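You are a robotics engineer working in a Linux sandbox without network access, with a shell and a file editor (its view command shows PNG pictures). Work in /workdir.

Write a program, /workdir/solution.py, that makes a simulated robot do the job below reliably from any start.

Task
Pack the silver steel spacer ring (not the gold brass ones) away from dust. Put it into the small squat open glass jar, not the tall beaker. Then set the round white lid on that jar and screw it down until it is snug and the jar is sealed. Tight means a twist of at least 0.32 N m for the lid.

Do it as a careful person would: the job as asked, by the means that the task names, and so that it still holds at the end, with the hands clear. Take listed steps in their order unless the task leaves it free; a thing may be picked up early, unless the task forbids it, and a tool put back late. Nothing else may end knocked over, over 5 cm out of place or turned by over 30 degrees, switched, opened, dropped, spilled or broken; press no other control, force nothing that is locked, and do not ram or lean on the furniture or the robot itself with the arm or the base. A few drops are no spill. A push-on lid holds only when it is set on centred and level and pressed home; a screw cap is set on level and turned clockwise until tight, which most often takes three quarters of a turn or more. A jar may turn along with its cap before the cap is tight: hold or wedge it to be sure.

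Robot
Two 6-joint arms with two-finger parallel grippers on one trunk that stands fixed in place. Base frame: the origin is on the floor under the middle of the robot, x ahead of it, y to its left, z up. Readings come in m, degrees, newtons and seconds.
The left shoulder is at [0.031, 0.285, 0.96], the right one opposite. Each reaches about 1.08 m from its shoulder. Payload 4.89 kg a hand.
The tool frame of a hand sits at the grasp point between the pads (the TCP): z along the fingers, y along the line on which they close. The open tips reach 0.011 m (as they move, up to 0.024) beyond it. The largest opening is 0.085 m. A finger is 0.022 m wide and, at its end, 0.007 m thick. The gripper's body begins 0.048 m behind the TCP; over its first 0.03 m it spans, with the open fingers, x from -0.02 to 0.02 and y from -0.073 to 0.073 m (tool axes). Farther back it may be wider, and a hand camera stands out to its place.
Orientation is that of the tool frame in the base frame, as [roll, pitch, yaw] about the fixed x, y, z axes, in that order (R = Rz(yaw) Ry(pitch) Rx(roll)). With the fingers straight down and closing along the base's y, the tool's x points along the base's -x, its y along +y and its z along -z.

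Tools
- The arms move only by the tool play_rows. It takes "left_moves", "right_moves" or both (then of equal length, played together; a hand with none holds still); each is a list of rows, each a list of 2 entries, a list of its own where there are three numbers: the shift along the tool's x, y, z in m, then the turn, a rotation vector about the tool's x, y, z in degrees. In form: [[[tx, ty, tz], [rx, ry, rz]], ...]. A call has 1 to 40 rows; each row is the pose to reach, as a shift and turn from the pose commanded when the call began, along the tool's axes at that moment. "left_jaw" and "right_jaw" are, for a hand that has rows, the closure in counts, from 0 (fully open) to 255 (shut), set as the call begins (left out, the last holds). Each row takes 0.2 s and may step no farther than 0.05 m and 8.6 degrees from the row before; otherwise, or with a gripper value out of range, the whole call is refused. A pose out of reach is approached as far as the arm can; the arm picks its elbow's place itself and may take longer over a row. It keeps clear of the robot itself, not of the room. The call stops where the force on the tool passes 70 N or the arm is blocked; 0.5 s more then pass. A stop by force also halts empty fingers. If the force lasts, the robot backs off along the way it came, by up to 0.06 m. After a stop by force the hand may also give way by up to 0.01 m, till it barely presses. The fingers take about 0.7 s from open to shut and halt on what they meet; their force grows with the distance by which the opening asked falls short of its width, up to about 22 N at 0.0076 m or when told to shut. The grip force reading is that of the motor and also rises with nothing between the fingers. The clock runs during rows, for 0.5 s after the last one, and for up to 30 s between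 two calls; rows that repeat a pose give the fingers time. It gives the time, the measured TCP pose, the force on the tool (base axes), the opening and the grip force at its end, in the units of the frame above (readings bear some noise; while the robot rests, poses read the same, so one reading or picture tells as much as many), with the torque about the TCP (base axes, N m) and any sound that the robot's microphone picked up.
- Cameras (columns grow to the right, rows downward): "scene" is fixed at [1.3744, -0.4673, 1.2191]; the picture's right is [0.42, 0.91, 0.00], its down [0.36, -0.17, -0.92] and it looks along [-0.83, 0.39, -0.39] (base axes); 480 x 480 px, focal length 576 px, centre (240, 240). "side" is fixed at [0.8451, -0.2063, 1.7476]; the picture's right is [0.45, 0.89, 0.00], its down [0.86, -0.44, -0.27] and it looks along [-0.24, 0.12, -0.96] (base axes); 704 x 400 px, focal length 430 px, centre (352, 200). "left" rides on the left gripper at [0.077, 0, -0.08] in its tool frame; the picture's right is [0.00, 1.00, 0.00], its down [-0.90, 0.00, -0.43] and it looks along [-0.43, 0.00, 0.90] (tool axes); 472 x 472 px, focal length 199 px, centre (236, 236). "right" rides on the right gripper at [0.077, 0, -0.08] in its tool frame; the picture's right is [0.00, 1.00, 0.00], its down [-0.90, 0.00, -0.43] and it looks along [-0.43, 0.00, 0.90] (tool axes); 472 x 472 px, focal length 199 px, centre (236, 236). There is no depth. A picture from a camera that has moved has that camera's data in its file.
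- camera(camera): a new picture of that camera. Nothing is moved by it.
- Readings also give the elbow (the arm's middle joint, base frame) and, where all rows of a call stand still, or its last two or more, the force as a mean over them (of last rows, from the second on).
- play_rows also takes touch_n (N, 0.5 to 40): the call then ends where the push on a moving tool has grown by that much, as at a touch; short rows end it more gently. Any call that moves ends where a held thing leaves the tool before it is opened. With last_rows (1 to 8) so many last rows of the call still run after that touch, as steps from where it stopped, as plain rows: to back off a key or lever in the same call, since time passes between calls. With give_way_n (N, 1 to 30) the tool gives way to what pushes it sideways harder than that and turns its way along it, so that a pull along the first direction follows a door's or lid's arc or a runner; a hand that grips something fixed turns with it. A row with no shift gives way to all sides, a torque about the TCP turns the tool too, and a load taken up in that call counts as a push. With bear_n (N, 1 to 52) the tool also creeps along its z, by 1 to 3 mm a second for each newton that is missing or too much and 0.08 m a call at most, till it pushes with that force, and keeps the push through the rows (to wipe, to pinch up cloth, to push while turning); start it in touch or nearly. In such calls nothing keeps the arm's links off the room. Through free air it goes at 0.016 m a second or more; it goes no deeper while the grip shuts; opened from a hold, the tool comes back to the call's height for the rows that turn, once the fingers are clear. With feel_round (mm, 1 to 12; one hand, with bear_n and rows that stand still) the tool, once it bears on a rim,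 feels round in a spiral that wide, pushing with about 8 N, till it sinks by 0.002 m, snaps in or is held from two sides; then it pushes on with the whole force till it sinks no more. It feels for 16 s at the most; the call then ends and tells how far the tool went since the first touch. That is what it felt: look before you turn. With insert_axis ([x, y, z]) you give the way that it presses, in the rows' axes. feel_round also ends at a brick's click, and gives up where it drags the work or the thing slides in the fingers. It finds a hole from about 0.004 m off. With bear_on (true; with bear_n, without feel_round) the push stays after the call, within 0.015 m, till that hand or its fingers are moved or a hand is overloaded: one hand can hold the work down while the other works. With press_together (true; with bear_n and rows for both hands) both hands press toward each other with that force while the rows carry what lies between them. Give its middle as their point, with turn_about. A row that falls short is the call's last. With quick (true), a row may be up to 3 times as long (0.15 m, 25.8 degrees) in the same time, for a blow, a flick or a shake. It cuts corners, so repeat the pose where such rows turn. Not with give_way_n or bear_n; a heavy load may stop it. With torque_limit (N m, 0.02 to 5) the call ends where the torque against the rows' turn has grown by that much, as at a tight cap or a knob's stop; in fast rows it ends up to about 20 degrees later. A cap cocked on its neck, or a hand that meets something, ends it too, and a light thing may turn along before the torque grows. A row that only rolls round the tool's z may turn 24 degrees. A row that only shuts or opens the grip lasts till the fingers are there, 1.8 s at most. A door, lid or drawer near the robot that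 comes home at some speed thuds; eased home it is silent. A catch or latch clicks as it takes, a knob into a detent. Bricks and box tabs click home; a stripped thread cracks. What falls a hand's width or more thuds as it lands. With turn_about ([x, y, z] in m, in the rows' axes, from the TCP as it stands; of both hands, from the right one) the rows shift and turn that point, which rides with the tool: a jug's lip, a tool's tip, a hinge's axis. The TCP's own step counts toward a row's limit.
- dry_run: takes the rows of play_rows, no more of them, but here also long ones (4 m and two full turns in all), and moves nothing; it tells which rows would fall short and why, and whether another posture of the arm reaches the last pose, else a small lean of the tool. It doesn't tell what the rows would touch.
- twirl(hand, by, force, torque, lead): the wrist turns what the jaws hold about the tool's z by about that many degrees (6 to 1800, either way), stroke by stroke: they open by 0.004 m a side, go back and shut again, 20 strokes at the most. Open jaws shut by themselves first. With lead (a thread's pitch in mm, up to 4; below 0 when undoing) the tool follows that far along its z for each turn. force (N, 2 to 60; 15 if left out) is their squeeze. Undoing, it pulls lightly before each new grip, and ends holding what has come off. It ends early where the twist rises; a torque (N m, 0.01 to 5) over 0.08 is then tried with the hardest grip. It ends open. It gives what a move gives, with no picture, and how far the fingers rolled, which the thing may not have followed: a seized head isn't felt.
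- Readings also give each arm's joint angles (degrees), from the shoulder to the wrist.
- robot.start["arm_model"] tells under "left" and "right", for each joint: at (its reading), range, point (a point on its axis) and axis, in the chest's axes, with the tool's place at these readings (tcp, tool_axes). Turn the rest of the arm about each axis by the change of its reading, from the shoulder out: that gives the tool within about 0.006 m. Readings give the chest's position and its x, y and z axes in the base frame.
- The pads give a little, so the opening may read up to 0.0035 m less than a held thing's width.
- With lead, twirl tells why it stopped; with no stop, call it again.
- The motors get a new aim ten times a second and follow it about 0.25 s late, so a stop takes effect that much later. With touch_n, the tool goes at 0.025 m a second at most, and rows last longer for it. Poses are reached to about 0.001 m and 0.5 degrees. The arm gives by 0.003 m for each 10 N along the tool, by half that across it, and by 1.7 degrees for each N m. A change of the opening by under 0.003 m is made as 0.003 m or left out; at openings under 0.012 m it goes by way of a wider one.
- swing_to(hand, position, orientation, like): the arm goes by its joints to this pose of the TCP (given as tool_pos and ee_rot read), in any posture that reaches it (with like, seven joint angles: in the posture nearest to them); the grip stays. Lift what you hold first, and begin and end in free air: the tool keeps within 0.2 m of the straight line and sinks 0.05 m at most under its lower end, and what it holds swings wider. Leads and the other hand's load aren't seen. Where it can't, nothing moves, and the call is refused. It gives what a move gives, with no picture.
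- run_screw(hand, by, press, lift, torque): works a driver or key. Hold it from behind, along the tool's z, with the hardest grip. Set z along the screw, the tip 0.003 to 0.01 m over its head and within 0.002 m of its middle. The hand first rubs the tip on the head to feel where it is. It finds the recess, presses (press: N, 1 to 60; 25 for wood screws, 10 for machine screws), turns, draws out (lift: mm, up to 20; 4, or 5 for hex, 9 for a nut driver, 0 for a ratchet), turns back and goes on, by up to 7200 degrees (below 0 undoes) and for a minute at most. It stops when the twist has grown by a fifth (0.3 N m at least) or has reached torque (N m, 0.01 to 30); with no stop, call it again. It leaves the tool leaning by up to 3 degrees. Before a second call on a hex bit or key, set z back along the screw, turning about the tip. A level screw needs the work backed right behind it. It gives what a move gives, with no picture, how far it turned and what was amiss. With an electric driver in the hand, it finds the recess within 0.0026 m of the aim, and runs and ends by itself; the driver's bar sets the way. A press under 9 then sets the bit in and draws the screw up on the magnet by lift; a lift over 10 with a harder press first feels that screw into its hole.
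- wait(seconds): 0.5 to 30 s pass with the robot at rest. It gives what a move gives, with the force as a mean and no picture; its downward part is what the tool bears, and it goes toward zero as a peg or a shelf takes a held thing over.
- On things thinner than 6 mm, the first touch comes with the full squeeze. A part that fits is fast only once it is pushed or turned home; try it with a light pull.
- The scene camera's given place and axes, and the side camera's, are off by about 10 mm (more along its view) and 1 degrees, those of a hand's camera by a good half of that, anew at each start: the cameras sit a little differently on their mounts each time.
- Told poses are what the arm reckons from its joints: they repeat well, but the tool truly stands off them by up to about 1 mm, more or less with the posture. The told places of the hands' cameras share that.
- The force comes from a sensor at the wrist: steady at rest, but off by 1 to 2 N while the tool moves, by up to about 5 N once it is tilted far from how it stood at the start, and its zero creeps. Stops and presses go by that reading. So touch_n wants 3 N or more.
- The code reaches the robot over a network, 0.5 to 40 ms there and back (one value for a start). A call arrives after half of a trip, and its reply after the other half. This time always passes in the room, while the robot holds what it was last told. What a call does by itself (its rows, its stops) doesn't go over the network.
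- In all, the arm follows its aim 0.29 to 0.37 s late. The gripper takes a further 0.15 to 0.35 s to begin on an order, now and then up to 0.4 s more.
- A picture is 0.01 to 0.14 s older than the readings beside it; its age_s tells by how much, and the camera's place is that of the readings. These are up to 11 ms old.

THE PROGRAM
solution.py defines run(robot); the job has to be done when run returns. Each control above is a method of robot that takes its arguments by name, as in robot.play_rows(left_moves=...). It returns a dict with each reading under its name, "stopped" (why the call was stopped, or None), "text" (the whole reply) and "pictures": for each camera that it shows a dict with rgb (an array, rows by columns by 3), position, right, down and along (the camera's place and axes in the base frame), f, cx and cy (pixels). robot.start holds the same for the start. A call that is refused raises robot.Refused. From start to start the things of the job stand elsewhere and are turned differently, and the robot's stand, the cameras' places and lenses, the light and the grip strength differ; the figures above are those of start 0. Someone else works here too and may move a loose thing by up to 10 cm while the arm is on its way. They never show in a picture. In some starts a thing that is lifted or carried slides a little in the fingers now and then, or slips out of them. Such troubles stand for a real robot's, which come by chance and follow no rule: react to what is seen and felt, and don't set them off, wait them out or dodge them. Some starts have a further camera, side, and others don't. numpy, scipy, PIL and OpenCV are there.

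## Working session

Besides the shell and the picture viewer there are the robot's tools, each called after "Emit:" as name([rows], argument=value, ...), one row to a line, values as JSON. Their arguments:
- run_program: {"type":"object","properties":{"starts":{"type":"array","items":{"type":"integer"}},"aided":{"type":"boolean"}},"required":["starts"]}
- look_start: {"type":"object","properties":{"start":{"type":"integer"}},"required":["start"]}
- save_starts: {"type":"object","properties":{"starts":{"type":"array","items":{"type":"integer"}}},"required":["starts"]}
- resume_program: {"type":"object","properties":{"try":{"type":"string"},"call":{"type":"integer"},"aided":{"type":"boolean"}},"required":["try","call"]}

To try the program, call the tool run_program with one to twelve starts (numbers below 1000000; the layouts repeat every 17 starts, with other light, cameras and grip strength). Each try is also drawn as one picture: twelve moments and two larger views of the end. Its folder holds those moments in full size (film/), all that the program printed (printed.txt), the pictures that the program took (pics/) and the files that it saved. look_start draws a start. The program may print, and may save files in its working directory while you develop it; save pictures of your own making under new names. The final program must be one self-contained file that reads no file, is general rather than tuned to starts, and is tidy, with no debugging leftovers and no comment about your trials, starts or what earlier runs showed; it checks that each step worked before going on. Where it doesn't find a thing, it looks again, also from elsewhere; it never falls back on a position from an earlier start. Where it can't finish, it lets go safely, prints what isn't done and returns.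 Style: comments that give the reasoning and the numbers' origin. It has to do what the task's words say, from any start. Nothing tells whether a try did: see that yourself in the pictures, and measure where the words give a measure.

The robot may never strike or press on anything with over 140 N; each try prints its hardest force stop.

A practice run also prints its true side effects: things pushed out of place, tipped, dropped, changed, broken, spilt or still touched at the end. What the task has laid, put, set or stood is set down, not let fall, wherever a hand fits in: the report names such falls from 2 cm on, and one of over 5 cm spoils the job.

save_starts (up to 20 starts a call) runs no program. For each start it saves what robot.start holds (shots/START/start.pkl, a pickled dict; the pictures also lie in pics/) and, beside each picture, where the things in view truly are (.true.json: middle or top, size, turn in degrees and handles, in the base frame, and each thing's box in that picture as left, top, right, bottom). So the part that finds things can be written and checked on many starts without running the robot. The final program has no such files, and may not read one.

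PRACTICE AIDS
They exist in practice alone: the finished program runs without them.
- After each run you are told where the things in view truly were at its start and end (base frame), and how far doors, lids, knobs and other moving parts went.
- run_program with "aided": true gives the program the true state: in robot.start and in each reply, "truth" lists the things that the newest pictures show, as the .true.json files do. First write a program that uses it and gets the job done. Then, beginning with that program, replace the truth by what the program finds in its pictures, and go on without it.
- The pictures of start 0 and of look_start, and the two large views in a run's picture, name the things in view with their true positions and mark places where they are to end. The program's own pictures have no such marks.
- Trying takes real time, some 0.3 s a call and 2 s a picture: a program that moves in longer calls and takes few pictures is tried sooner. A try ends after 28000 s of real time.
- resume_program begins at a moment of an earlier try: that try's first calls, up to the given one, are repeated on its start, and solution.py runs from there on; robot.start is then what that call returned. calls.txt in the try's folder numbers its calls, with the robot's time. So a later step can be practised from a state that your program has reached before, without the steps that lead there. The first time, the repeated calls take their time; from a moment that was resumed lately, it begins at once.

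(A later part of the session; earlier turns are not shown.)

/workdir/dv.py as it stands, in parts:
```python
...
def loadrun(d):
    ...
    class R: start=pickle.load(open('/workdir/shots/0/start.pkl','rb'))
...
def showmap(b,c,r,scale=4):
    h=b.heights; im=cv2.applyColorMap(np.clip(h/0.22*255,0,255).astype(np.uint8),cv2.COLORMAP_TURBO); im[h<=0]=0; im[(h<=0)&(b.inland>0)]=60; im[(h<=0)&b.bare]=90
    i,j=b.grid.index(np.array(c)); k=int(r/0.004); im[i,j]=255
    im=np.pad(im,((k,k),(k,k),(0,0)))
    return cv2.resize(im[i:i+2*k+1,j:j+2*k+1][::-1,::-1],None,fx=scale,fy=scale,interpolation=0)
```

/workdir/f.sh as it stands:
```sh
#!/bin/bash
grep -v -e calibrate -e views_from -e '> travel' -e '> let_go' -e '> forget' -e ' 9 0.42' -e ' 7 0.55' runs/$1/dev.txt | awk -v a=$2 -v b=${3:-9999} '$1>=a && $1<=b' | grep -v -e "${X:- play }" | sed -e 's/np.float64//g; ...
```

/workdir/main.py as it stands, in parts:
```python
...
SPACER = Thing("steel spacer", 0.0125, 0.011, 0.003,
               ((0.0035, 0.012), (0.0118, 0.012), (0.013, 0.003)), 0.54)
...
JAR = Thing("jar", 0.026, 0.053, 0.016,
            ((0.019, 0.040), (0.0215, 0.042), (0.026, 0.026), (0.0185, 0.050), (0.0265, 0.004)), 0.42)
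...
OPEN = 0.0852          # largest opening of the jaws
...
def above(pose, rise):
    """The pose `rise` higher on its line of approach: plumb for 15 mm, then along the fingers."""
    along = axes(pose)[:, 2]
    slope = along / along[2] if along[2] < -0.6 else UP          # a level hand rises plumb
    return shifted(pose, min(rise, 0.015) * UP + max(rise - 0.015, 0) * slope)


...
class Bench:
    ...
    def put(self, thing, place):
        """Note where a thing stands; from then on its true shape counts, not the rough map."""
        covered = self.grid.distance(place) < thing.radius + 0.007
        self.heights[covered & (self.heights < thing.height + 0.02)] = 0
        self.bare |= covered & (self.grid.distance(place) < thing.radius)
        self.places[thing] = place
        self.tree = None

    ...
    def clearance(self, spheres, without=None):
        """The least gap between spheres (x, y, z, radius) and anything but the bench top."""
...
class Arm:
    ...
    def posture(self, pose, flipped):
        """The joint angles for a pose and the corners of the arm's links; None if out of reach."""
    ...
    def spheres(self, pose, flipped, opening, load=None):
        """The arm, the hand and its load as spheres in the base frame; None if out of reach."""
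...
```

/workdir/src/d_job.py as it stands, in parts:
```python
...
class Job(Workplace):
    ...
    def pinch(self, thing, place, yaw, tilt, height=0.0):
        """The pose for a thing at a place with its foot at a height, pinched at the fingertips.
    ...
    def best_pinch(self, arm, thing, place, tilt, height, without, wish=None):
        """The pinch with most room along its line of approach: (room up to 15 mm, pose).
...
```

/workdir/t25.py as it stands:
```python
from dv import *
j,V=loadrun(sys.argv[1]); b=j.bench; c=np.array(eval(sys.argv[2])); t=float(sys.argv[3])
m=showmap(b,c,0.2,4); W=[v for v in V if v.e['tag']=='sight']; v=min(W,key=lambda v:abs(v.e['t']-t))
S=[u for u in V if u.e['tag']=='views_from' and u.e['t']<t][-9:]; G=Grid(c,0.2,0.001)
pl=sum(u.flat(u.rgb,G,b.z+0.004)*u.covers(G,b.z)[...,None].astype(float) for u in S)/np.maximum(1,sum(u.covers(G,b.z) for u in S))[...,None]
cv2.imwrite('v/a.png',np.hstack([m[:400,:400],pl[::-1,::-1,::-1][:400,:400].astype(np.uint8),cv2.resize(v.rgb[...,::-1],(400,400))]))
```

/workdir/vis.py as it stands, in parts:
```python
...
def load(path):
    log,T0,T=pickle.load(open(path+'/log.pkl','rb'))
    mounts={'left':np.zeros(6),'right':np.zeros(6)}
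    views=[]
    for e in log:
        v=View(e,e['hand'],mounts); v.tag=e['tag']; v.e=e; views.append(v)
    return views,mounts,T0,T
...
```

View /workdir/runs/029_start39/film/11_907s.png

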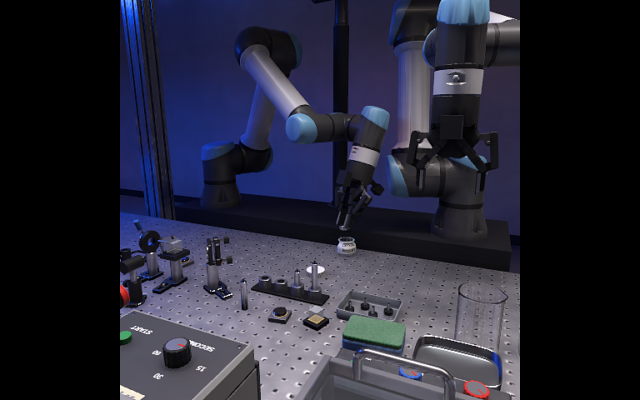

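```bash
cd /workdir; X=zzz ./f.sh 029_start56 0 2000 | grep -n -B6 -A3 -e 'stopped short' -e '70 N' -e 'overload' | cut -c1-190 | head -150
```

```text
54- 386.5 see steel spacer 9 0.01 [0.76 ERR 0.1 0.9]
55- 386.5 = plan_carry right [ 0.5183 -0.1255 0.7879 -16.4186 0.  -10. ] 0.0065
56- 386.5 > grasp right steel spacer [ 0.5183 -0.1255 0.7879 -16.4186 0. -10. ]
57- 411.7 play r 1 {right_jaw: 147} [ 0.5211 -0.1259 0.9899] [-179.7 0.1 72.6] F [0.2 -0.5 0.1] Tz -0.04 w 0.036 0.0 
58- 416.4 play r 20 {} [ 0.5289 -0.1285 0.8878] [-179.9 10.4 163.4] F [-3.8 -0.6 11.8] Tz -0.11 w 0.0368 2.6 
59- 417.7 play r 3 {} [ 0.5287 -0.1292 0.887 ] [-179.4 10.4 163.5] F [-6.2 -4.0 24.0] Tz -0.24 w 0.0381 6.1 
60: 417.7 ! travel Hitchthe right arm stopped short None
61: 417.7 ! sight Hitchthe right arm stopped short None
62: 417.7 ! grasp Hitchthe right arm stopped short None
63: 417.7 ! pack Hitchthe right arm stopped short None
64- 417.7 > pack
65- 417.7 > scan [0.2469 0.15 ]
66- 418.5 play l 1 {left_jaw: 0} [0.4803 0.4197 1.0893] [-180.0 -0.3 179.7] F [0.0 -0.3 0.7] Tz 0.01 w 0.0851 0.1 
--
73- 449.1 = plan_carry right [ 0.5183 -0.1255 0.7879 -16.4186 0.  -10. ] 0.0065
74- 449.1 > grasp right steel spacer [ 0.5183 -0.1255 0.7879 -16.4186 0. -10. ]
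75- 473.1 play r 1 {right_jaw: 147} [ 0.4801 -0.4202 1.09 ] [179.8 -0.1 -179.8] F [0.4 -0.8 -0.1] Tz -0.04 w 0.036 0.1 
76- 479.6 play l 29 {} [0.4797 0.4206 1.0895] [-179.7 0.0 -180.0] F [0.0 -0.6 0.4] Tz 0.0 w 0.0851 0.0 
77- 484.6 play r 22 {} [ 0.5297 -0.1288 0.8879] [-179.6 10.5 163.4] F [-3.1 -1.1 13.6] Tz -0.13 w 0.0368 2.4 
78- 485.9 play r 3 {} [ 0.5294 -0.1294 0.8874] [-179.8 10.4 163.6] F [-3.8 -4.1 23.0] Tz -0.18 w 0.0376 5.4 
79: 485.9 ! travel Hitchthe right arm stopped short None
80: 485.9 ! sight Hitchthe right arm stopped short None
81: 485.9 ! grasp Hitchthe right arm stopped short None
82: 485.9 ! pack Hitchthe right arm stopped short None
83- 485.9 > pack
84- 485.9 > scan [0.2469 0.1501]
85- 486.8 play l 1 {left_jaw: 0} [0.4789 0.4209 1.0894] [-179.7 0.0 -180.0] F [-0.4 0.0 0.3] Tz 0.01 w 0.0851 0.1 
--
91- 516.0 = plan_carry right [ 0.5183 -0.1255 0.7879 -16.4186 0.  -10. ] 0.0065
92- 516.0 > grasp right steel spacer [ 0.5183 -0.1255 0.7879 -16.4186 0. -10. ]
93- 541.4 play r 1 {right_jaw: 147} [ 0.4805 -0.42 1.0904] [180.0 -0.3 -179.9] F [0.1 -1.6 0.1] Tz -0.05 w 0.036 0.1 
94- 547.9 play l 29 {} [0.4806 0.42 1.0893] [-179.8 0.2 179.9] F [0.3 0.0 0.7] Tz 0.0 w 0.0851 0.1 
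95- 553.0 play r 22 {} [ 0.5294 -0.1293 0.8877] [-179.5 11.0 163.6] F [-2.3 -2.0 15.6] Tz -0.11 w 0.0371 3.1 
96- 554.3 play r 3 {} [ 0.5298 -0.1289 0.8877] [-179.5 10.4 163.4] F [-2.1 -3.8 23.8] Tz -0.15 w 0.0376 4.9 
97: 554.3 ! travel Hitchthe right arm stopped short None
98: 554.3 ! sight Hitchthe right arm stopped short None
99: 554.3 ! grasp Hitchthe right arm stopped short None
100: 554.3 ! pack Hitchthe right arm stopped short None
101- 554.3 > pack
102- 554.3 > scan [0.247 0.15 ]
103- 555.1 play l 1 {left_jaw: 0} [0.4799 0.42 1.0895] [-179.8 0.3 179.9] F [0.4 0.2 0.3] Tz 0.0 w 0.0851 0.1 
--
109- 584.4 = plan_carry right [ 0.5183 -0.1255 0.7878 -16.4186 0.  -10. ] 0.0065
110- 584.4 > grasp right steel spacer [ 0.5183 -0.1255 0.7878 -16.4186 0. -10. ]
111- 609.6 play r 1 {right_jaw: 147} [ 0.4809 -0.4196 1.0897] [-179.8 0.0 -180.0] F [0.2 -0.9 -0.4] Tz -0.04 w 0.036 0.0 
112- 616.1 play l 29 {} [0.4817 0.4193 1.0877] [-179.9 -0.2 179.6] F [0.4 -0.4 0.7] Tz -0.01 w 0.0851 0.0 
113- 617.4 play l 3 {} [0.4797 0.4205 1.0899] [-179.8 0.2 -179.9] F [0.7 -0.4 0.6] Tz 0.01 w 0.0851 0.0 
114- 622.5 play r 22 {} [ 0.5288 -0.1287 0.8877] [-179.9 10.4 163.4] F [-3.1 -1.3 12.1] Tz -0.12 w 0.0368 2.2 
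115: 624.2 play r 3 {} [ 0.5287 -0.1284 0.8783] [-179.4 9.4 163.7] F [0.7 -0.6 0.0] Tz -0.03 w 0.036 0.1 [stops so far: 1 the hardest at 70 N row 3 right 
116: 624.2 ! travel Hitchthe right arm stopped short row 3 right hand: the force on the tool passed its limit at 70 N the readings are from after the stop
117: 624.2 ! sight Hitchthe right arm stopped short row 3 right hand: the force on the tool passed its limit at 70 N the readings are from after the stop
118: 624.2 ! grasp Hitchthe right arm stopped short row 3 right hand: the force on the tool passed its limit at 70 N the readings are from after the stop
119: 624.2 ! pack Hitchthe right arm stopped short row 3 right hand: the force on the tool passed its limit at 70 N the readings are from after the stop
120- 624.2 > pack
121- 624.2 > scan [0.247 0.1501]
122: 625.0 play l 1 {left_jaw: 0} [0.4801 0.4204 1.0902] [-179.8 0.2 -179.9] F [-0.1 -0.2 1.2] Tz 0.01 w 0.0851 0.0 [stops so far: 1 the hardest at 70 N]
123: 630.1 play r 22 {} [ 0.4786 -0.4202 1.0894] [179.8 0.1 180.0] F [0.6 -1.3 -1.5] Tz -0.06 w 0.036 0.0 [stops so far: 1 the hardest at 70 N]
124: 635.2 play l 22 {} [0.2468 0.1499 0.9897] [179.8 0.2 -95.3] F [0.5 -0.7 0.7] Tz 0.01 w 0.0851 0.0 [stops so far: 1 the hardest at 70 N]
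125: 636.5 play l 3 {} [0.2468 0.15 0.9897] [-179.7 -0.4 -95.3] F [0.4 -0.5 0.3] Tz -0.01 w 0.0851 0.1 [stops so far: 1 the hardest at 70 N]
126: 638.5 play l 7 {} [0.2473 0.1497 0.9896] [179.8 0.0 -130.1] F [0.0 -0.5 0.9] Tz 0.0 w 0.0851 0.1 [stops so far: 1 the hardest at 70 N]
127: 640.6 play l 7 {} [0.2475 0.1508 0.9899] [179.8 0.0 -165.6] F [0.0 -0.6 1.0] Tz 0.01 w 0.0851 0.1 [stops so far: 1 the hardest at 70 N]
128: 642.7 play l 7 {} [0.2467 0.15 0.9896] [179.8 0.1 159.8] F [0.0 -0.5 0.1] Tz 0.01 w 0.0851 0.1 [stops so far: 1 the hardest at 70 N]
129: 644.7 play l 7 {} [0.2468 0.1499 0.9897] [-179.8 0.2 124.9] F [0.0 -0.5 0.8] Tz 0.01 w 0.0851 0.1 [stops so far: 1 the hardest at 70 N]
130: 646.8 play l 7 {} [0.2469 0.1505 0.9897] [-179.9 -0.3 89.5] F [-0.3 -0.5 0.4] Tz 0.0 w 0.0851 0.1 [stops so far: 1 the hardest at 70 N]
131: 648.9 play l 7 {} [0.2468 0.1505 0.9899] [179.7 0.0 54.7] F [0.6 -0.1 1.2] Tz 0.02 w 0.0851 0.0 [stops so far: 1 the hardest at 70 N]
132: 650.9 play l 7 {} [0.2475 0.1496 0.9903] [179.7 0.0 19.9] F [-0.1 0.0 1.2] Tz 0.01 w 0.0851 0.1 [stops so far: 1 the hardest at 70 N]
133: 653.0 play l 7 {} [0.2472 0.1496 0.9902] [-180.0 0.2 -15.6] F [-0.5 -0.3 0.4] Tz 0.01 w 0.0851 0.0 [stops so far: 1 the hardest at 70 N]
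134- 653.0 see jar 9 0.01 [0.77 ERR 0.8 0.0]
135- 653.0 = look_into_jar -709
136- 653.0 = plan_carry right [ 0.5183 -0.1255 0.7877 -16.4186 0.  -10. ] 0.0065
137- 653.0 > grasp right steel spacer [ 0.5183 -0.1255 0.7877 -16.4186 0. -10. ]
138- 665.5 play r 1 {right_jaw: 147} [ 0.4786 -0.4203 1.0893] [179.8 0.1 180.0] F [1.1 -1.0 -1.2] Tz -0.04 w 0.036 0.0 [stops so far: 1 the hardest at 70 
139: 672.0 play l 29 {} [0.4785 0.4208 1.0896] [180.0 -0.2 -179.8] F [0.3 -0.2 0.4] Tz -0.01 w 0.0851 0.2 [stops so far: 1 the hardest at 70 N]
140: 677.0 play r 22 {} [ 0.5293 -0.1288 0.8877] [-179.6 10.6 163.5] F [-2.9 -0.9 13.6] Tz -0.13 w 0.0368 3.1 [stops so far: 1 the hardest at 70 N]
141: 678.3 play r 3 {} [ 0.5292 -0.1295 0.8874] [-179.7 10.5 163.7] F [-3.1 -4.0 22.9] Tz -0.19 w 0.0376 5.5 [stops so far: 1 the hardest at 70 N]
142: 678.3 ! travel Hitchthe right arm stopped short None
143: 678.3 ! sight Hitchthe right arm stopped short None
144: 678.3 ! grasp Hitchthe right arm stopped short None
145: 678.3 ! pack Hitchthe right arm stopped short None
146- 678.3 > pack
147- 678.3 > scan [0.2468 0.15 ]
148: 679.1 play l 1 {left_jaw: 0} [0.4787 0.4206 1.0899] [180.0 -0.1 -179.8] F [0.0 -0.4 0.5] Tz -0.01 w 0.0851 0.0 [stops so far: 1 the hardest at 70 N]
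149: 684.2 play r 22 {} [ 0.4826 -0.4225 1.076 ] [179.1 -0.8 -180.0] F [0.2 -1.1 -0.1] Tz -0.05 w 0.036 0.0 [stops so far: 1 the hardest at 70 N]
150: 685.5 play r 3 {} [ 0.4805 -0.4202 1.0897] [179.7 0.1 -180.0] F [0.7 -0.2 -0.2] Tz -0.05 w 0.036 0.1 [stops so far: 1 the hardest at 70 N]
151: 690.5 play l 22 {} [0.2469 0.1509 0.9883] [-179.7 0.1 -95.3] F [0.6 0.2 0.1] Tz 0.0 w 0.0851 0.0 [stops so far: 1 the hardest at 70 N]
152: 691.8 play l 3 {} [0.2468 0.15 0.9902] [179.8 0.2 -95.3] F [0.0 0.0 0.2] Tz 0.0 w 0.0851 0.1 [stops so far: 1 the hardest at 70 N]
153: 693.8 play l 7 {} [0.2467 0.1498 0.9895] [179.9 -0.1 -130.4] F [0.5 -0.6 0.1] Tz 0.01 w 0.0851 0.1 [stops so far: 1 the hardest at 70 N]
154: 695.9 play l 7 {} [0.2467 0.1498 0.9896] [179.9 0.0 -165.3] F [-0.4 -0.3 -0.3] Tz 0.01 w 0.0851 0.0 [stops so far: 1 the hardest at 70 N]
155: 697.9 play l 7 {} [0.2468 0.1503 0.9896] [-179.8 0.0 159.6] F [0.2 -0.6 0.5] Tz 0.02 w 0.0851 0.0 [stops so far: 1 the hardest at 70 N]
156: 700.0 play l 7 {} [0.2472 0.1502 0.9898] [179.9 0.4 124.6] F [-0.1 -0.5 0.2] Tz 0.01 w 0.0851 0.2 [stops so far: 1 the hardest at 70 N]
157: 702.1 play l 7 {} [0.2472 0.1502 0.9898] [-179.8 -0.1 89.6] F [0.6 0.0 0.6] Tz 0.0 w 0.0851 0.1 [stops so far: 1 the hardest at 70 N]
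158: 704.1 play l 7 {} [0.2471 0.1501 0.9898] [-179.8 -0.1 54.9] F [0.1 -0.1 0.1] Tz 0.01 w 0.0851 0.0 [stops so far: 1 the hardest at 70 N]
159: 706.2 play l 7 {} [0.2467 0.1494 0.9902] [179.9 -0.4 19.5] F [0.8 -0.1 0.2] Tz 0.02 w 0.0851 0.0 [stops so far: 1 the hardest at 70 N]
160: 708.2 play l 7 {} [0.2469 0.1502 0.9893] [-180.0 0.4 -15.4] F [0.3 -0.4 0.5] Tz 0.02 w 0.0851 0.1 [stops so far: 1 the hardest at 70 N]
161- 708.2 see jar 9 0.01 [0.77 ERR 0.9 0.1]
162- 708.2 = look_into_jar -677
163- 708.2 = plan_carry right [ 0.5183 -0.1255 0.7878 -16.4186 0.  -10. ] 0.0065
164- 708.2 > grasp right steel spacer [ 0.5183 -0.1255 0.7878 -16.4186 0. -10. ]
165- 717.9 play r 1 {right_jaw: 147} [ 0.4806 -0.4202 1.0897] [179.7 0.1 -180.0] F [0.9 -0.4 -0.5] Tz -0.04 w 0.036 0.0 [stops so far: 1 the hardest at 70
166: 724.4 play l 29 {} [0.4793 0.4209 1.0888] [-179.9 0.3 -179.9] F [-0.1 -0.4 0.2] Tz -0.01 w 0.0851 0.2 [stops so far: 1 the hardest at 70 N]
167: 729.4 play r 22 {} [ 0.5274 -0.1296 0.881 ] [-179.8 10.1 163.7] F [0.0 -0.4 -0.4] Tz -0.03 w 0.036 0.0 [stops so far: 1 the hardest at 70 N]
168: 730.7 play r 3 {} [ 0.5284 -0.129 0.8818] [-179.8 10.0 163.6] F [-2.0 -0.9 -1.1] Tz -0.11 w 0.0365 0.4 [stops so far: 1 the hardest at 70 N]
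169- 730.7 see steel spacer 1 0.008 [0.70 ERR -0.0 0.8]
170: 732.4 play r 5 {} [ 0.5048 -0.1214 0.8841] [-179.8 10.1 163.7] F [0.6 0.0 -0.2] Tz -0.06 w 0.036 0.1 [stops so far: 1 the hardest at 70 N]
171- 732.4 = sight steel spacer [ 0.5182 -0.1257 0.7878 -16.4186 0.  -10. ] cer [ 0.52 -0.127 0.765] y-15 t0 jar [0.246 0.15 0.786] y131 t0 lid [0.4 0.13 
172: 736.8 play r 19 {touch_n: 5} [ 0.5181 -0.1249 0.8027] [179.7 10.0 163.6] F [-0.1 -0.2 -0.2] Tz -0.03 w 0.036 0.1 [stops so far: 1 the hardest at 70 N
173: 738.5 play r 5 {touch_n: 5} [ 0.5182 -0.1262 0.793 ] [179.7 10.0 163.6] F [0.7 0.0 -0.7] Tz -0.04 w 0.036 0.1 [stops so far: 1 the hardest at 70 N]
174: 741.3 play r 21 {touch_n: 4} [ 0.5181 -0.1261 0.7842] [180.0 10.1 163.7] F [0.3 -1.1 0.9] Tz -0.01 w 0.036 0.0 [stops so far: 1 the hardest at 70 N "
175- 741.3 = feel_down 8.216943583327918e-07
176: 742.6 play r 3 {} [ 0.5172 -0.1256 0.7863] [-179.9 9.8 163.5] F [-2.4 -2.6 -1.6] Tz 0.1 w 0.036 0.0 [stops so far: 1 the hardest at 70 N]
177- 744.0 play r 1 {right_jaw: 255} [ 0.5183 -0.1248 0.7878] [179.9 9.9 163.5] F [-0.6 -1.2 1.6] Tz -0.01 w 0.0248 36.9 [stops so far: 1 the hardest at 7
178- 744.0 = felt_at 0.7597604988344461 0.7598
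179: 746.1 play r 5 {} [ 0.5176 -0.1253 0.8079] [-179.9 9.8 163.5] F [0.6 0.0 -1.4] Tz -0.07 w 0.0248 37.1 [stops so far: 1 the hardest at 70 N]
180: 749.5 play r 21 {} [0.3666 0.0532 0.8076] [-179.8 10.2 155.7] F [1.2 -1.2 0.2] Tz -0.03 w 0.0 29.6 [stops so far: 1 the hardest at 70 N row 14 right 
181: 749.5 ! travel Hitchthe right arm stopped short row 14 right hand: the held thing left the tool
182: 749.5 ! sight Hitchthe right arm stopped short row 14 right hand: the held thing left the tool
183: 749.5 ! pack Hitchthe right arm stopped short row 14 right hand: the held thing left the tool
184- 750.9 play r 1 {right_jaw: 162} [0.3666 0.0533 0.8076] [-179.8 10.2 155.7] F [1.2 -1.2 -0.1] Tz -0.03 w 0.0307 0.0 [stops so far: 1 the hardest at 70
185: 753.0 play r 7 {} [0.3558 0.0583 0.8899] [-179.8 10.2 155.7] F [0.8 0.0 -0.1] Tz -0.08 w 0.0307 0.1 [stops so far: 1 the hardest at 70 N]
186- 753.0 > pack
187- 753.0 > scan [0.2469 0.1501]
188: 753.8 play l 1 {left_jaw: 0} [0.4792 0.4209 1.0887] [-179.9 0.3 -179.9] F [0.3 -0.6 -0.2] Tz 0.0 w 0.0851 0.1 [stops so far: 1 the hardest at 70 N]
189: 760.9 play r 32 {} [ 0.4804 -0.4199 1.0895] [179.8 -0.2 -179.9] F [0.7 -0.7 -0.3] Tz -0.07 w 0.0307 0.0 [stops so far: 1 the hardest at 70 N]
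190: 766.0 play l 22 {} [0.2459 0.1503 0.9902] [179.7 -0.1 -95.5] F [0.8 -0.4 -0.3] Tz 0.01 w 0.0851 0.1 [stops so far: 1 the hardest at 70 N]
191: 767.2 play l 3 {} [0.2473 0.1501 0.9902] [-179.8 -0.1 -95.0] F [0.9 -0.2 -0.2] Tz 0.0 w 0.0851 0.0 [stops so far: 1 the hardest at 70 N]
192: 769.2 play l 7 {} [0.2473 0.15 0.9897] [180.0 0.1 -130.4] F [0.0 -0.7 0.6] Tz 0.01 w 0.0851 0.0 [stops so far: 1 the hardest at 70 N]
193: 771.3 play l 7 {} [0.2465 0.1498 0.9897] [180.0 0.2 -165.2] F [0.2 -0.4 1.0] Tz 0.01 w 0.0851 0.1 [stops so far: 1 the hardest at 70 N]
194: 773.4 play l 7 {} [0.2469 0.1506 0.9896] [179.9 -0.2 159.4] F [0.5 -0.2 -0.2] Tz 0.01 w 0.0851 0.0 [stops so far: 1 the hardest at 70 N]
195: 775.4 play l 7 {} [0.2471 0.1498 0.9899] [-179.7 0.2 124.9] F [0.1 -0.9 0.0] Tz 0.0 w 0.0851 0.1 [stops so far: 1 the hardest at 70 N]
196: 777.5 play l 7 {} [0.247 0.1504 0.9897] [-179.9 -0.1 89.5] F [0.4 -0.7 0.2] Tz 0.02 w 0.0851 0.1 [stops so far: 1 the hardest at 70 N]
197: 779.6 play l 7 {} [0.2471 0.1503 0.9898] [-180.0 -0.1 54.5] F [0.2 0.0 0.7] Tz 0.01 w 0.0851 0.1 [stops so far: 1 the hardest at 70 N]
198: 781.6 play l 7 {} [0.2459 0.1502 0.9899] [-179.9 -0.1 19.9] F [0.2 -0.3 0.0] Tz 0.0 w 0.0851 0.1 [stops so far: 1 the hardest at 70 N]
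199: 783.7 play l 7 {} [0.2469 0.1498 0.9899] [-179.9 -0.2 -15.3] F [0.1 -0.6 0.4] Tz 0.0 w 0.0851 0.1 [stops so far: 1 the hardest at 70 N]
200- 783.7 see jar 9 0.01 [0.76 ERR 0.9 0.1]
201- 783.7 = look_into_jar -685
202- 783.7 > scan [0.3685 0.0522]
203: 795.0 play l 1 {left_jaw: 0} [0.2469 0.1498 0.9899] [-179.9 -0.1 -15.3] F [0.1 -0.8 -0.1] Tz 0.01 w 0.0851 0.0 [stops so far: 1 the hardest at 70 N]
204: 798.0 play l 12 {} [0.3691 0.0518 0.9897] [179.9 0.1 -10.2] F [-0.1 0.0 0.7] Tz 0.02 w 0.0851 0.0 [stops so far: 1 the hardest at 70 N]
205: 799.3 play l 3 {} [0.3691 0.0518 0.9897] [179.9 0.0 -10.2] F [0.4 -0.3 0.3] Tz 0.01 w 0.0851 0.2 [stops so far: 1 the hardest at 70 N]
206: 801.3 play l 7 {} [0.368 0.0528 0.9896] [179.8 0.1 25.4] F [0.7 -0.7 0.1] Tz 0.01 w 0.0851 0.0 [stops so far: 1 the hardest at 70 N]
207: 803.4 play l 7 {} [0.3682 0.0524 0.9903] [-180.0 -0.1 60.0] F [0.5 -0.3 1.0] Tz 0.01 w 0.0851 0.1 [stops so far: 1 the hardest at 70 N]
208: 805.5 play l 7 {} [0.3685 0.0526 0.9892] [-180.0 -0.1 94.9] F [0.4 -0.9 0.5] Tz -0.01 w 0.0851 0.1 [stops so far: 1 the hardest at 70 N]
209: 807.5 play l 7 {} [0.3689 0.0521 0.9903] [-180.0 -0.1 130.0] F [0.8 0.0 1.1] Tz 0.01 w 0.0851 0.0 [stops so far: 1 the hardest at 70 N]
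210: 809.6 play l 7 {} [0.3686 0.052 0.9894] [180.0 -0.1 164.8] F [-0.1 -0.4 0.1] Tz 0.0 w 0.0851 0.1 [stops so far: 1 the hardest at 70 N]
211: 811.6 play l 7 {} [0.3686 0.0521 0.9895] [180.0 0.2 -159.8] F [0.4 -0.5 0.5] Tz 0.01 w 0.0851 0.0 [stops so far: 1 the hardest at 70 N]
212: 813.7 play l 7 {} [0.3689 0.0521 0.9903] [-179.7 -0.3 -125.0] F [0.3 -0.8 0.3] Tz 0.01 w 0.0851 0.0 [stops so far: 1 the hardest at 70 N]
213: 815.8 play l 7 {} [0.3678 0.0523 0.9903] [180.0 0.2 -90.0] F [-0.3 -0.5 0.1] Tz 0.02 w 0.0851 0.0 [stops so far: 1 the hardest at 70 N]
214- 815.8 see steel spacer 9 0.01 [0.80 ERR 0.3 0.2]
215- 815.8 = plan_carry right [ 0.3973 0.0192 0.7862 43.486  0.  0. ] 0.0597
216- 815.8 > grasp right steel spacer [ 0.3973 0.0192 0.7862 43.486 0. 0. ]
```

```bash
cd /workdir; cat dv.py; python3 t25.py runs/029_start56 "(0.52,-0.12)" 730; python3 - <<'E'
import json,glob
f=glob.glob('/workdir/shots/5/**/*side*.true.json',recursive=True) or glob.glob('/workdir/shots/5/**/*.true.json',recursive=True)
print(f)
seen={}
for g in glob.glob('/workdir/shots/5/**/*.true.json',recursive=True):
    d=json.load(open(g))
    for t in (d if isinstance(d,list) else d.get('things',[])):
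        seen[(t['name'],tuple(t.get('centre',t.get('top'))))]=t.get('size')
for k,v in seen.items(): print(k,v)
E
```

```text
import pickle,time,sys,glob
from mont import mont
exec(''.join(open(f).read() for f in('src/a_head.py','src/b_vision.py','src/c_arm.py','src/d_job.py')))
np.set_printoptions(precision=4,suppress=True,linewidth=220)
def loadrun(d):
    V,mounts,z,H,bare=pickle.load(open(d+'/log.pkl','rb'))
    class R: start=pickle.load(open('/workdir/shots/0/start.pkl','rb'))
    j=Job(R); b=j.bench; b.z=z; b.heights=H.astype(np.float32); b.bare=bare; b.outline()
    for h in mounts: b.mounts[h][:]=mounts[h]
    views=[]
    for e in V:
        e['rgb']=cv2.imdecode(e['rgb'],1); v=View(e,b.mounts[e['hand']],e['opening'],bool(e['load'])); v.e=e; views.append(v)
    return j,views
def showmap(b,c,r,scale=4):
    h=b.heights; im=cv2.applyColorMap(np.clip(h/0.22*255,0,255).astype(np.uint8),cv2.COLORMAP_TURBO); im[h<=0]=0; im[(h<=0)&(b.inland>0)]=60; im[(h<=0)&b.bare]=90
    i,j=b.grid.index(np.array(c)); k=int(r/0.004); im[i,j]=255
    im=np.pad(im,((k,k),(k,k),(0,0)))
    return cv2.resize(im[i:i+2*k+1,j:j+2*k+1][::-1,::-1],None,fx=scale,fy=scale,interpolation=0)
['/workdir/shots/5/pics/000_side.true.json']
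('steel spacer', (0.588, -0.1, 0.765)) [0.025, 0.025, 0.011]
('crystal jar', (0.246, 0.15, 0.786)) [0.052, 0.052, 0.053]
('lid', (0.535, 0.585, 0.943)) [0.036, 0.036, 0.016]
('upper mirror knob', (0.517, -0.032, 0.862)) None
('lower mirror knob', (0.541, -0.008, 0.828)) None
('lab beaker', (0.535, 0.49, 0.807)) [0.075, 0.071, 0.095]
('waveplate lever', (0.564, -0.229, 0.854)) None
('deionised water bottle', (0.535, 0.585, 0.854)) [0.074, 0.074, 0.188]
('thumbscrew', (0.508, 0.333, 0.775)) [0.018, 0.018, 0.022]
('medium optical post', (0.6, 0.07, 0.79)) [0.013, 0.013, 0.06]
('sensor dust cap', (0.771, -0.051, 0.845)) [0.039, 0.039, 0.012]
('thumbscrew', (0.532, 0.31, 0.775)) [0.018, 0.018, 0.022]
('acrylic cleaner dish', (0.621, 0.463, 0.772)) [0.122, 0.09, 0.024]
('wiping sponge', (0.61, 0.335, 0.776)) None
('screw tray', (0.52, 0.3, 0.771)) [0.11, 0.08, 0.022]
('thumbscrew', (0.508, 0.287, 0.775)) [0.018, 0.018, 0.022]
```

View /workdir/v/a.png

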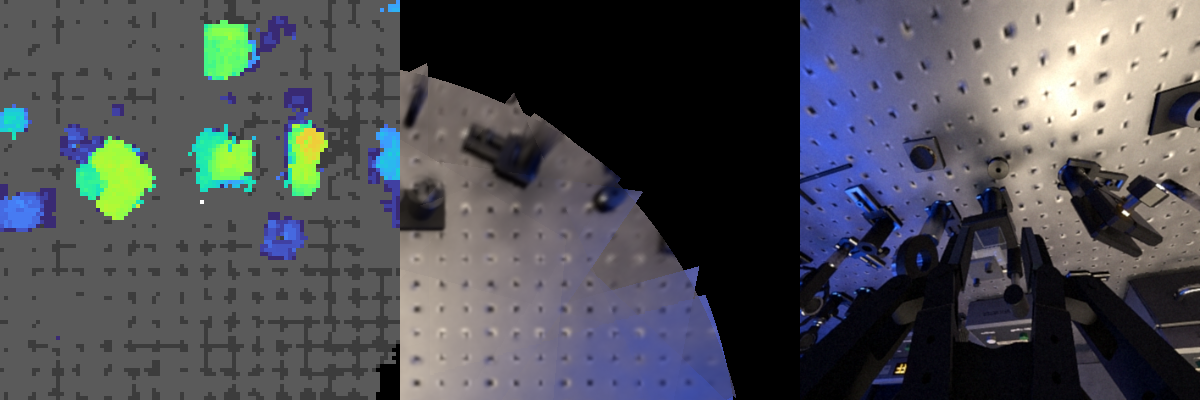

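```bash
cd /workdir; cat > t28.py <<'E'
from dv import *
j,V=loadrun('runs/029_start39'); L,R=j.arms; print(L.base,R.base)
for lp in ([0.4783,0.42,1.091,0,0,0],[0.4686,0.42,1.071,0,0,0],[0.4664,0.42,1.0116,0,0,0]):
  a=L.spheres(np.array(lp),False,OPEN); b=R.spheres(np.array([0.2501,0.1485,0.8603,-32,0,-20.]),False,0.025)
  D=cdist(a[:,:3],b[:,:3])-a[:,3:]-b[:,3]; i,k=np.unravel_index(D.argmin(),D.shape); print(D.min(),a[i],b[k])
j,V=loadrun('runs/029_start42'); L,R=j.arms; p=np.array([1.024,0.698]); j.bench.put(SPACER,p)
for tilt in (20,30,35,40,45,50,55,60):
    r,pose=j.best_pinch(L,SPACER,p,tilt,0,SPACER); r2=j.best_pinch(L,SPACER,np.array([.594,.59]),tilt,0.05,JAR)[0]
    ok=[y for y in range(-60,90,5) if L.posture(j.pinch(SPACER,p,y,tilt),False)]
    print(tilt,round(r,4),pose,r2,ok[:1],ok[-1:])
cv2.imwrite('v/a.png',showmap(j.bench,p,0.25,4))
E
python3 t28.py; W=150 ./f.sh 029_start43 0 | grep -v -e '> scan' -e 'see jar' -e look_into -e '> pack' -e '! pack'| sed -n 1,60p
```

```text
[0.06   0.4199 0.9599] [ 0.06   -0.4201  0.9599]
0.016801909941147886 [0.0747 0.2792 1.0981 0.06  ] [0.1799 0.1924 1.0877 0.06  ]
0.017335150665942184 [0.0733 0.2784 1.0975 0.06  ] [0.1799 0.1924 1.0877 0.06  ]
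0.015071339418397972 [0.0776 0.2799 1.0984 0.06  ] [0.1799 0.1924 1.0877 0.06  ]
20 -1 None 0.015 [] []
30 -0.0134 [  1.0187   0.7004   0.7927 -24.9079   0.     -30.    ] 0.015 [-25] [55]
35 -0.0146 [  1.02     0.6923   0.7924  55.0921   0.     -35.    ] 0.015 [-30] [60]
40 -0.0145 [  1.0162   0.7025   0.7919 -29.9079   0.     -40.    ] 0.015 [-35] [65]
45 -0.0142 [  1.0185   0.6885   0.7912  60.0921   0.     -45.    ] 0.015 [-40] [65]
50 -1 None 0.015 [-40] [65]
55 -1 None 0.015 [-40] [65]
60 -1 None 0.015 [-40] [65]
 6.0 = guess_level 0.7596094844656648
 168.8 see steel spacer 9 0.01 [0.76 ERR -0.9 0.1]
 168.8 = plan_carry right [ 0.9024 -0.1654 0.7871 7.7874 0.  -20. ] 0.08
 168.8 > grasp right steel spacer [ 0.9024 -0.1654 0.7871 7.7874 0. -20. ]
 199.5 see steel spacer 1 0.008 [0.80 ERR -0.3 0.1]
 201.6 = sight steel spacer [ 0.903  -0.1654 0.7871 7.7874 0.  -20. ] cer [ 0.907 -0.165 0.765] y14 t0 jar [0.791 0.223 0.786] y-9 t0 lid [0.95 0.03 0
 208.3 = feel_down 0.0017783777665004719
 210.7 = felt_at 0.7600405026217462 0.76
 214.8 ! travel Hitchthe right arm stopped short row 8 right hand: the held thing left the tool
 214.8 ! sight Hitchthe right arm stopped short row 8 right hand: the held thing left the tool
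 359.2 see steel spacer 9 0.01 [0.30 1.058 0.187]
 359.2 see steel spacer 9 0.01 [0.32 1.083 0.164]
 359.2 see spacer on its edge 9 0.01 [0.50 1.034 0.155]
 359.2 = plan_carry left [ 1.0294 0.1588 0.7958 -41.2193 0.  -30. ] 0.0043
 359.2 > grasp left spacer on its edge [ 1.0294 0.1588 0.7958 -41.2193 0. -30. ]
 389.6 see spacer on its edge 1 0.008 [0.49 1.040 0.152]
 391.5 = sight spacer on its edge [ 1.0294 0.1588 0.7958 -41.2193 0.  -30. ] cer [ 0.882 -0.103 0.765] y17 t0 jar [0.791 0.223 0.786] y-9 t0 lid [0.95
 400.3 = feel_down 0.0034553084280641855
 400.3 ! grasp Hitchthe fingers did not come down beside the spacer on its edge
 474.4 see steel spacer 9 0.01 [0.35 1.081 0.163]
 474.4 see spacer on its edge 9 0.01 [0.50 1.034 0.155]
 474.4 = plan_carry left [ 1.0266 0.1504 0.795  28.7754 0.  -40. ] 0.0038
 474.4 > grasp left spacer on its edge [ 1.0266 0.1504 0.795 28.7754 0. -40. ]
 508.2 see spacer on its edge 1 0.008 [0.68 1.030 0.153]
 510.0 = sight spacer on its edge [ 1.0266 0.1504 0.795  28.7754 0.  -40. ] cer [ 0.882 -0.103 0.765] y17 t0 jar [0.791 0.223 0.786] y-9 t0 lid [0.95 
 515.4 = feel_down 0.012837294594918447
 515.4 ! grasp Hitchthe fingers did not come down beside the spacer on its edge
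 589.4 see steel spacer 9 0.01 [0.33 1.057 0.187]
 589.4 see steel spacer 9 0.01 [0.34 1.082 0.163]
 589.4 see spacer on its edge 9 0.01 [0.49 1.035 0.155]
 589.4 = plan_carry left [ 1.03  0.1572 0.7958 -26.2203 0.  -30. ] 0.0021
 589.4 > grasp left spacer on its edge [ 1.03 0.1572 0.7958 -26.2203 0. -30. ]
 621.1 see spacer on its edge 1 0.008 [0.48 1.031 0.161]
 622.9 = sight spacer on its edge [ 1.03  0.1572 0.7958 -26.2203 0.  -30. ] cer [ 0.882 -0.103 0.765] y17 t0 jar [0.791 0.223 0.786] y-9 t0 lid [0.95 
 631.1 = feel_down 0.003443618409262439
 631.1 ! grasp Hitchthe fingers did not come down beside the spacer on its edge
 690.7 see steel spacer 9 0.01 [0.33 1.054 0.186]
 690.7 see steel spacer 9 0.01 [0.34 1.079 0.163]
 690.7 see spacer on its edge 9 0.01 [0.50 1.031 0.155]
 690.7 = plan_carry left [ 1.0258 0.1536 0.7958 13.7424 0.  -30. ] 0.0022
 690.7 > grasp left spacer on its edge [ 1.0258 0.1536 0.7958 13.7424 0. -30. ]
 708.6 see spacer on its edge 1 0.008 [0.55 1.028 0.157]
 710.5 = sight spacer on its edge [ 1.0258 0.1536 0.7958 13.7424 0.  -30. ] cer [ 0.882 -0.103 0.765] y17 t0 jar [0.791 0.223 0.786] y-9 t0 lid [0.95 
 716.8 = feel_down 0.01843780750375701
 716.8 ! grasp Hitchthe fingers did not come down beside the spacer on its edge
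 778.5 see steel spacer 9 0.01 [0.31 1.055 0.188]
 778.5 see steel spacer 9 0.01 [0.33 1.084 0.160]
 778.5 see spacer on its edge 9 0.01 [0.50 1.032 0.155]
 778.5 = plan_carry left [ 1.0282 0.1595 0.7958 -51.2512 0.  -30. ] 0.0018
 778.5 > grasp left spacer on its edge [ 1.0282 0.1595 0.7958 -51.2512 0. -30. ]
 800.7 see spacer on its edge 1 0.008 [0.43 1.039 0.150]
 802.3 = sight spacer on its edge [ 1.0282 0.1595 0.7958 -51.2512 0.  -30. ] cer [ 0.882 -0.103 0.765] y17 t0 jar [0.791 0.223 0.786] y-9 t0 lid [0.95
 809.0 = feel_down 0.003229828286212988
 809.0 ! grasp Hitchthe fingers did not come down beside the spacer on its edge
 870.0 see steel spacer 9 0.01 [0.32 1.054 0.186]
 870.0 see steel spacer 9 0.01 [0.34 1.085 0.160]
 870.0 see spacer on its edge 9 0.01 [0.51 1.031 0.155]
 870.0 = plan_carry left [ 1.0256 0.1558 0.7958 -6.2482 0.  -30. ] 0.0012
 870.0 > grasp left spacer on its edge [ 1.0256 0.1558 0.7958 -6.2482 0. -30. ]
 891.3 see spacer on its edge 1 0.008 [0.61 1.026 0.160]
```

View /workdir/v/a.png

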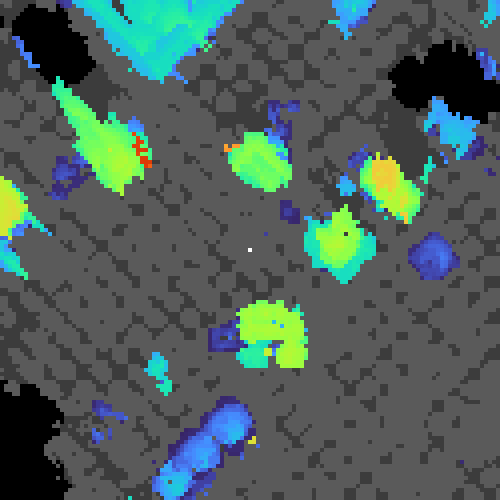

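```bash
cd /workdir; awk '$1>=210 && $1<=360' runs/029_start43/dev.txt | grep -e ' see ' -e '> scan' -e forget -e 'held thing' | sed -e 's/np.float64//g;s/array//g;s/  */ /g' -e "s/[(',)]//g" | cut -c1-170 | grep -v -e 'see lid' -e 'see upt' -e 'see jar'; python3 t25.py runs/029_start43 "(0.882,-0.103)" 300
cat > t28.py <<'E'
from dv import *
j,V=loadrun('runs/029_start42'); L,R=j.arms; p=np.array([1.024,0.698]); j.bench.put(SPACER,p)
for tilt in (25,27,30,-25,-30,-35,-40,-45,-50):
    r,pose=j.best_pinch(L,SPACER,p,tilt,0,SPACER); r2=j.best_pinch(L,SPACER,np.array([.594,.59]),tilt,0.05,JAR)[0]
    ok=[y for y in range(-160,200,5) if L.posture(j.pinch(SPACER,p,y,tilt),False)]
    print(tilt,round(r,4),pose,r2,ok)
    if pose is not None:
        for rise in (0,0.015,0.035,0.055,0.08):
            s=L.spheres(above(pose,rise),False,0.036); g=[j.bench.clearance(x[None],SPACER) for x in s]; k=np.argmin(g); print('    ',rise,round(g[k],4),k,s[k])
E
python3 t28.py
```

```text
 214.8 play r 25 {} [ 0.8572 -0.046 0.8088] [-180.0 20.5 -173.6] F [0.2 -0.5 -0.7] Tz 0.02 w 0.0 34.8 [stopped in row 8 right hand: the held thing left the tool; the comm
 214.8 ! travel Hitchthe right arm stopped short stopped in row 8 right hand: the held thing left the tool; the commanded pose is now the measured one
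 214.8 ! sight Hitchthe right arm stopped short stopped in row 8 right hand: the held thing left the tool; the commanded pose is now the measured one
 214.8 ! pack Hitchthe right arm stopped short stopped in row 8 right hand: the held thing left the tool; the commanded pose is now the measured one
 214.8 > forget steel spacer [ 0.8607 -0.0456 0.7802]
 218.3 > forget jar [0.7916 0.2229]
 218.3 > scan [0.7916 0.2229]
 249.3 see steel spacer 9 0.42 [0.75 ERR 1.6 0.5 0.38 1.080 0.211 0.37 1.057 0.188 0.34 1.078 -0.012]
 249.3 see spacer on its edge 9 0.42 []
 249.3 > scan [ 0.8607 -0.0456]
 303.4 see steel spacer 9 0.42 [0.65 ERR -0.7 -0.2 0.38 1.123 -0.095 0.35 1.049 0.179 0.33 1.031 -0.294]
 303.4 see spacer on its edge 9 0.42 [0.66 1.031 0.148 0.42 1.124 0.044]
 303.4 > scan [1.031 0.1478]
 359.2 see steel spacer 9 0.42 [0.73 ERR 1.4 0.1 0.43 1.058 0.233 0.42 1.058 0.187 0.42 1.082 0.163]
 359.2 see spacer on its edge 9 0.42 [0.51 1.034 0.154 0.37 0.944 0.053]
 359.2 see steel spacer 9 0.01 [0.30 1.058 0.187]
 359.2 see steel spacer 9 0.01 [0.32 1.083 0.164]
 359.2 see spacer on its edge 9 0.01 [0.50 1.034 0.155]
25 -0.0113 [  1.0194   0.6992   0.7928 -14.9079   0.     -25.    ] 0.015 [-15, -10, -5, 0, 5, 10, 15, 20, 25, 30, 35, 40, 45]
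     0 -0.0113 45 [0.9724 0.7117 0.897  0.038 ]
     0.015 -0.0045 37 [0.9844 0.6661 0.8621 0.017 ]
     0.035 -0.0043 37 [0.9753 0.6685 0.8821 0.017 ]
     0.055 -0.004 36 [0.9756 0.6726 0.872  0.012 ]
     0.08 0.0019 35 [0.9712 0.68   0.8853 0.01  ]
27 -0.0132 [  1.0204   0.6943   0.7927  45.0921   0.     -27.    ] 0.015 [-20, -15, -10, -5, 0, 5, 10, 15, 20, 25, 30, 35, 40, 45, 50]
     0 -0.0132 16 [0.9602 0.6998 0.8685 0.017 ]
     0.015 -0.0111 15 [0.9721 0.704  0.8612 0.017 ]
     0.035 -0.0095 15 [0.9649 0.6968 0.8812 0.017 ]
     0.055 -0.0091 14 [0.9673 0.6935 0.8714 0.012 ]
     0.08 -0.0023 13 [0.9667 0.6844 0.8848 0.01  ]
30 -0.0134 [  1.0187   0.7004   0.7927 -24.9079   0.     -30.    ] 0.015 [-25, -20, -15, -10, -5, 0, 5, 10, 15, 20, 25, 30, 35, 40, 45, 50, 55]
     0 -0.0134 38 [0.9606 0.6762 0.8663 0.017 ]
     0.015 -0.0122 37 [0.9743 0.6759 0.8596 0.017 ]
     0.035 -0.0126 37 [0.9638 0.6808 0.8796 0.017 ]
     0.055 -0.009 36 [0.9651 0.6846 0.8704 0.012 ]
     0.08 -0.0013 34 [0.9684 0.6963 0.8737 0.007 ]
-25 -0.0113 [  1.0194   0.6992   0.7928 165.0921   0.      25.    ] 0.015 [-145, -140, -135, 165, 170, 175, 180, 185, 190]
     0 -0.0113 45 [0.9724 0.7117 0.897  0.038 ]
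     0.015 -0.0091 18 [0.9446 0.7119 0.8751 0.014 ]
     0.035 -0.0043 15 [0.9753 0.6685 0.8821 0.017 ]
     0.055 -0.004 11 [0.9756 0.6726 0.872  0.012 ]
     0.08 0.0019 10 [0.9712 0.68   0.8853 0.01  ]
-30 -0.0134 [  1.0187   0.7004   0.7927 155.0921   0.      30.    ] 0.015 [-145, -140, -135, -130, -125, 155, 160, 165, 170, 175, 180, 185, 190]
     0 -0.0134 16 [0.9606 0.6762 0.8663 0.017 ]
     0.015 -0.0122 15 [0.9743 0.6759 0.8596 0.017 ]
     0.035 -0.0126 15 [0.9638 0.6808 0.8796 0.017 ]
     0.055 -0.009 11 [0.9651 0.6846 0.8704 0.012 ]
     0.08 -0.0013 9 [0.9684 0.6963 0.8737 0.007 ]
-35 -0.0148 [  1.0177   0.7009   0.7924 155.0921   0.      35.    ] 0.015 [-140, -135, -130, -125, -120, 150, 155, 160, 165, 170, 175, 180, 185, 190]
     0 -0.0148 16 [0.9539 0.6793 0.862  0.017 ]
     0.015 -0.0148 15 [0.9692 0.6782 0.8565 0.017 ]
     0.035 -0.0148 15 [0.9565 0.6841 0.8765 0.017 ]
     0.055 -0.0104 14 [0.9653 0.6845 0.8741 0.012 ]
     0.08 -0.0051 9 [0.9601 0.7001 0.8729 0.007 ]
-40 -0.0147 [  1.0166   0.7031   0.7919 145.0921   0.      40.    ] 0.015 [-140, -135, -130, -125, -120, -115, 145, 150, 155, 160, 165, 170, 175, 180, 185, 190]
     0 -0.0105 15 [0.9616 0.6916 0.8378 0.017 ]
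     0.015 -0.0139 16 [0.9452 0.6963 0.872  0.017 ]
     0.035 -0.0147 15 [0.9478 0.7012 0.8728 0.017 ]
     0.055 -0.0114 14 [0.9557 0.7005 0.8724 0.012 ]
     0.08 -0.0 1 [0.9615 0.7154 0.8583 0.004 ]
-45 -0.0141 [  1.0145   0.7035   0.7912 150.0921   0.      45.    ] 0.015 [-140, -135, -130, -125, -120, -115, 140, 145, 150, 155, 160, 165, 170, 175, 180, 185, 190]
     0 -0.0141 17 [0.9653 0.7144 0.8393 0.02  ]
     0.015 -0.0136 17 [0.9653 0.7144 0.8543 0.02  ]
     0.035 -0.0137 15 [0.94   0.699  0.8686 0.017 ]
     0.055 -0.0076 14 [0.9466 0.6998 0.8703 0.012 ]
     0.08 -0.0033 6 [0.9633 0.7081 0.8628 0.004 ]
-50 -0.0131 [  1.0141   0.7062   0.7903 140.0921   0.      50.    ] 0.015 [-140, -135, -130, -125, -120, -115, 140, 145, 150, 155, 160, 165, 170, 175, 180, 185, 190]
     0 -0.0127 15 [0.9526 0.7043 0.8289 0.017 ]
     0.015 -0.0131 15 [0.9526 0.7043 0.8439 0.017 ]
     0.035 -0.0098 11 [0.9525 0.7095 0.8402 0.012 ]
     0.055 -0.0024 13 [0.9507 0.7189 0.8595 0.01  ]
     0.08 0.012 6 [0.9555 0.7273 0.8636 0.004 ]
```

View /workdir/v/a.png

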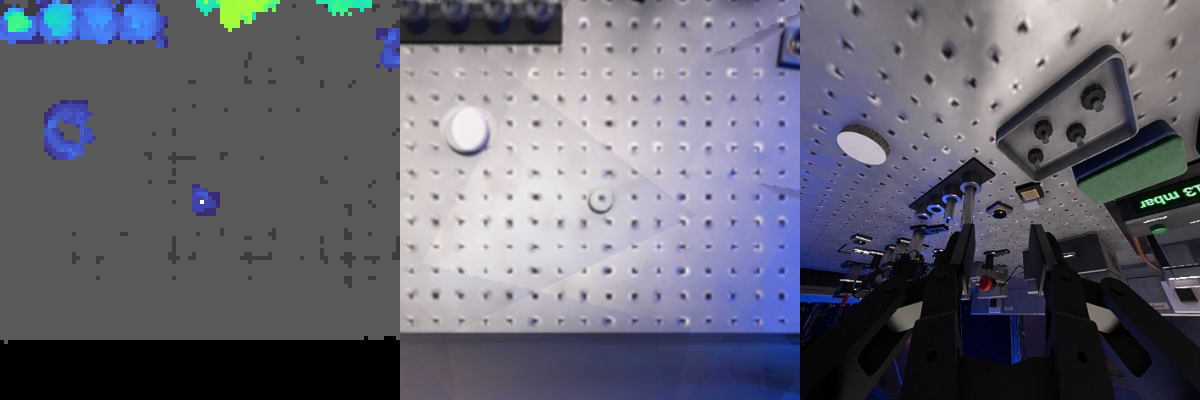

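```bash
cd /workdir; ls -d runs/02[0-9]_* | tr '\n' ' ' | sed 's/runs\///g'; cat t18.py; nproc; for d in runs/026_start* runs/029_start*; do echo -n "$d: "; grep -h "= sight" $d/dev.txt | grep -e "'jar'," | grep -c . ; done | head -0; for r in 026 029; do grep -h "see jar 1 0.008" runs/${r}_start*/dev.txt | grep -o "ERR [-0-9. ]*" | awk '{printf "%.1f ", sqrt($2*$2+$3*$3)} END {print ""}'; done
```

```text
020_start4 021_start4 022_start4 023_start4 024_start4 025_start7 026_start10 026_start12 026_start14 026_start15 026_start16 026_start34 026_start38 026_start39 026_start40 026_start42 026_start45 026_start9 027_start15 028_start15 029_start35 029_start36 029_start37 029_start39 029_start41 029_start42 029_start43 029_start44 029_start47 029_start56 from dv import *
d=sys.argv[1]; V=pickle.load(open(d+'/log.pkl','rb'))[0]
last={}
for e in V:
    for n,t in e['T'].items():
        c=np.array(t['centre'])
        if n not in last or np.linalg.norm(c-last[n])>0.004:
            print('%.0f'%e['t'],n,c,t['yaw'],t['tilt'],e['hand'],e['tag'],e['pose'][:3]); last[n]=c
2
2.5 0.9 2.1 1.3 1.2 0.5 0.1 0.4 1.4 0.1 1.1 1.5 2.7 1.4 0.8 0.5 0.3 2.3 0.4 0.6 1.8 0.6 
0.6 1.2 1.5 2.8 1.0 0.9 1.2 0.7 1.2 0.5 1.1 
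```

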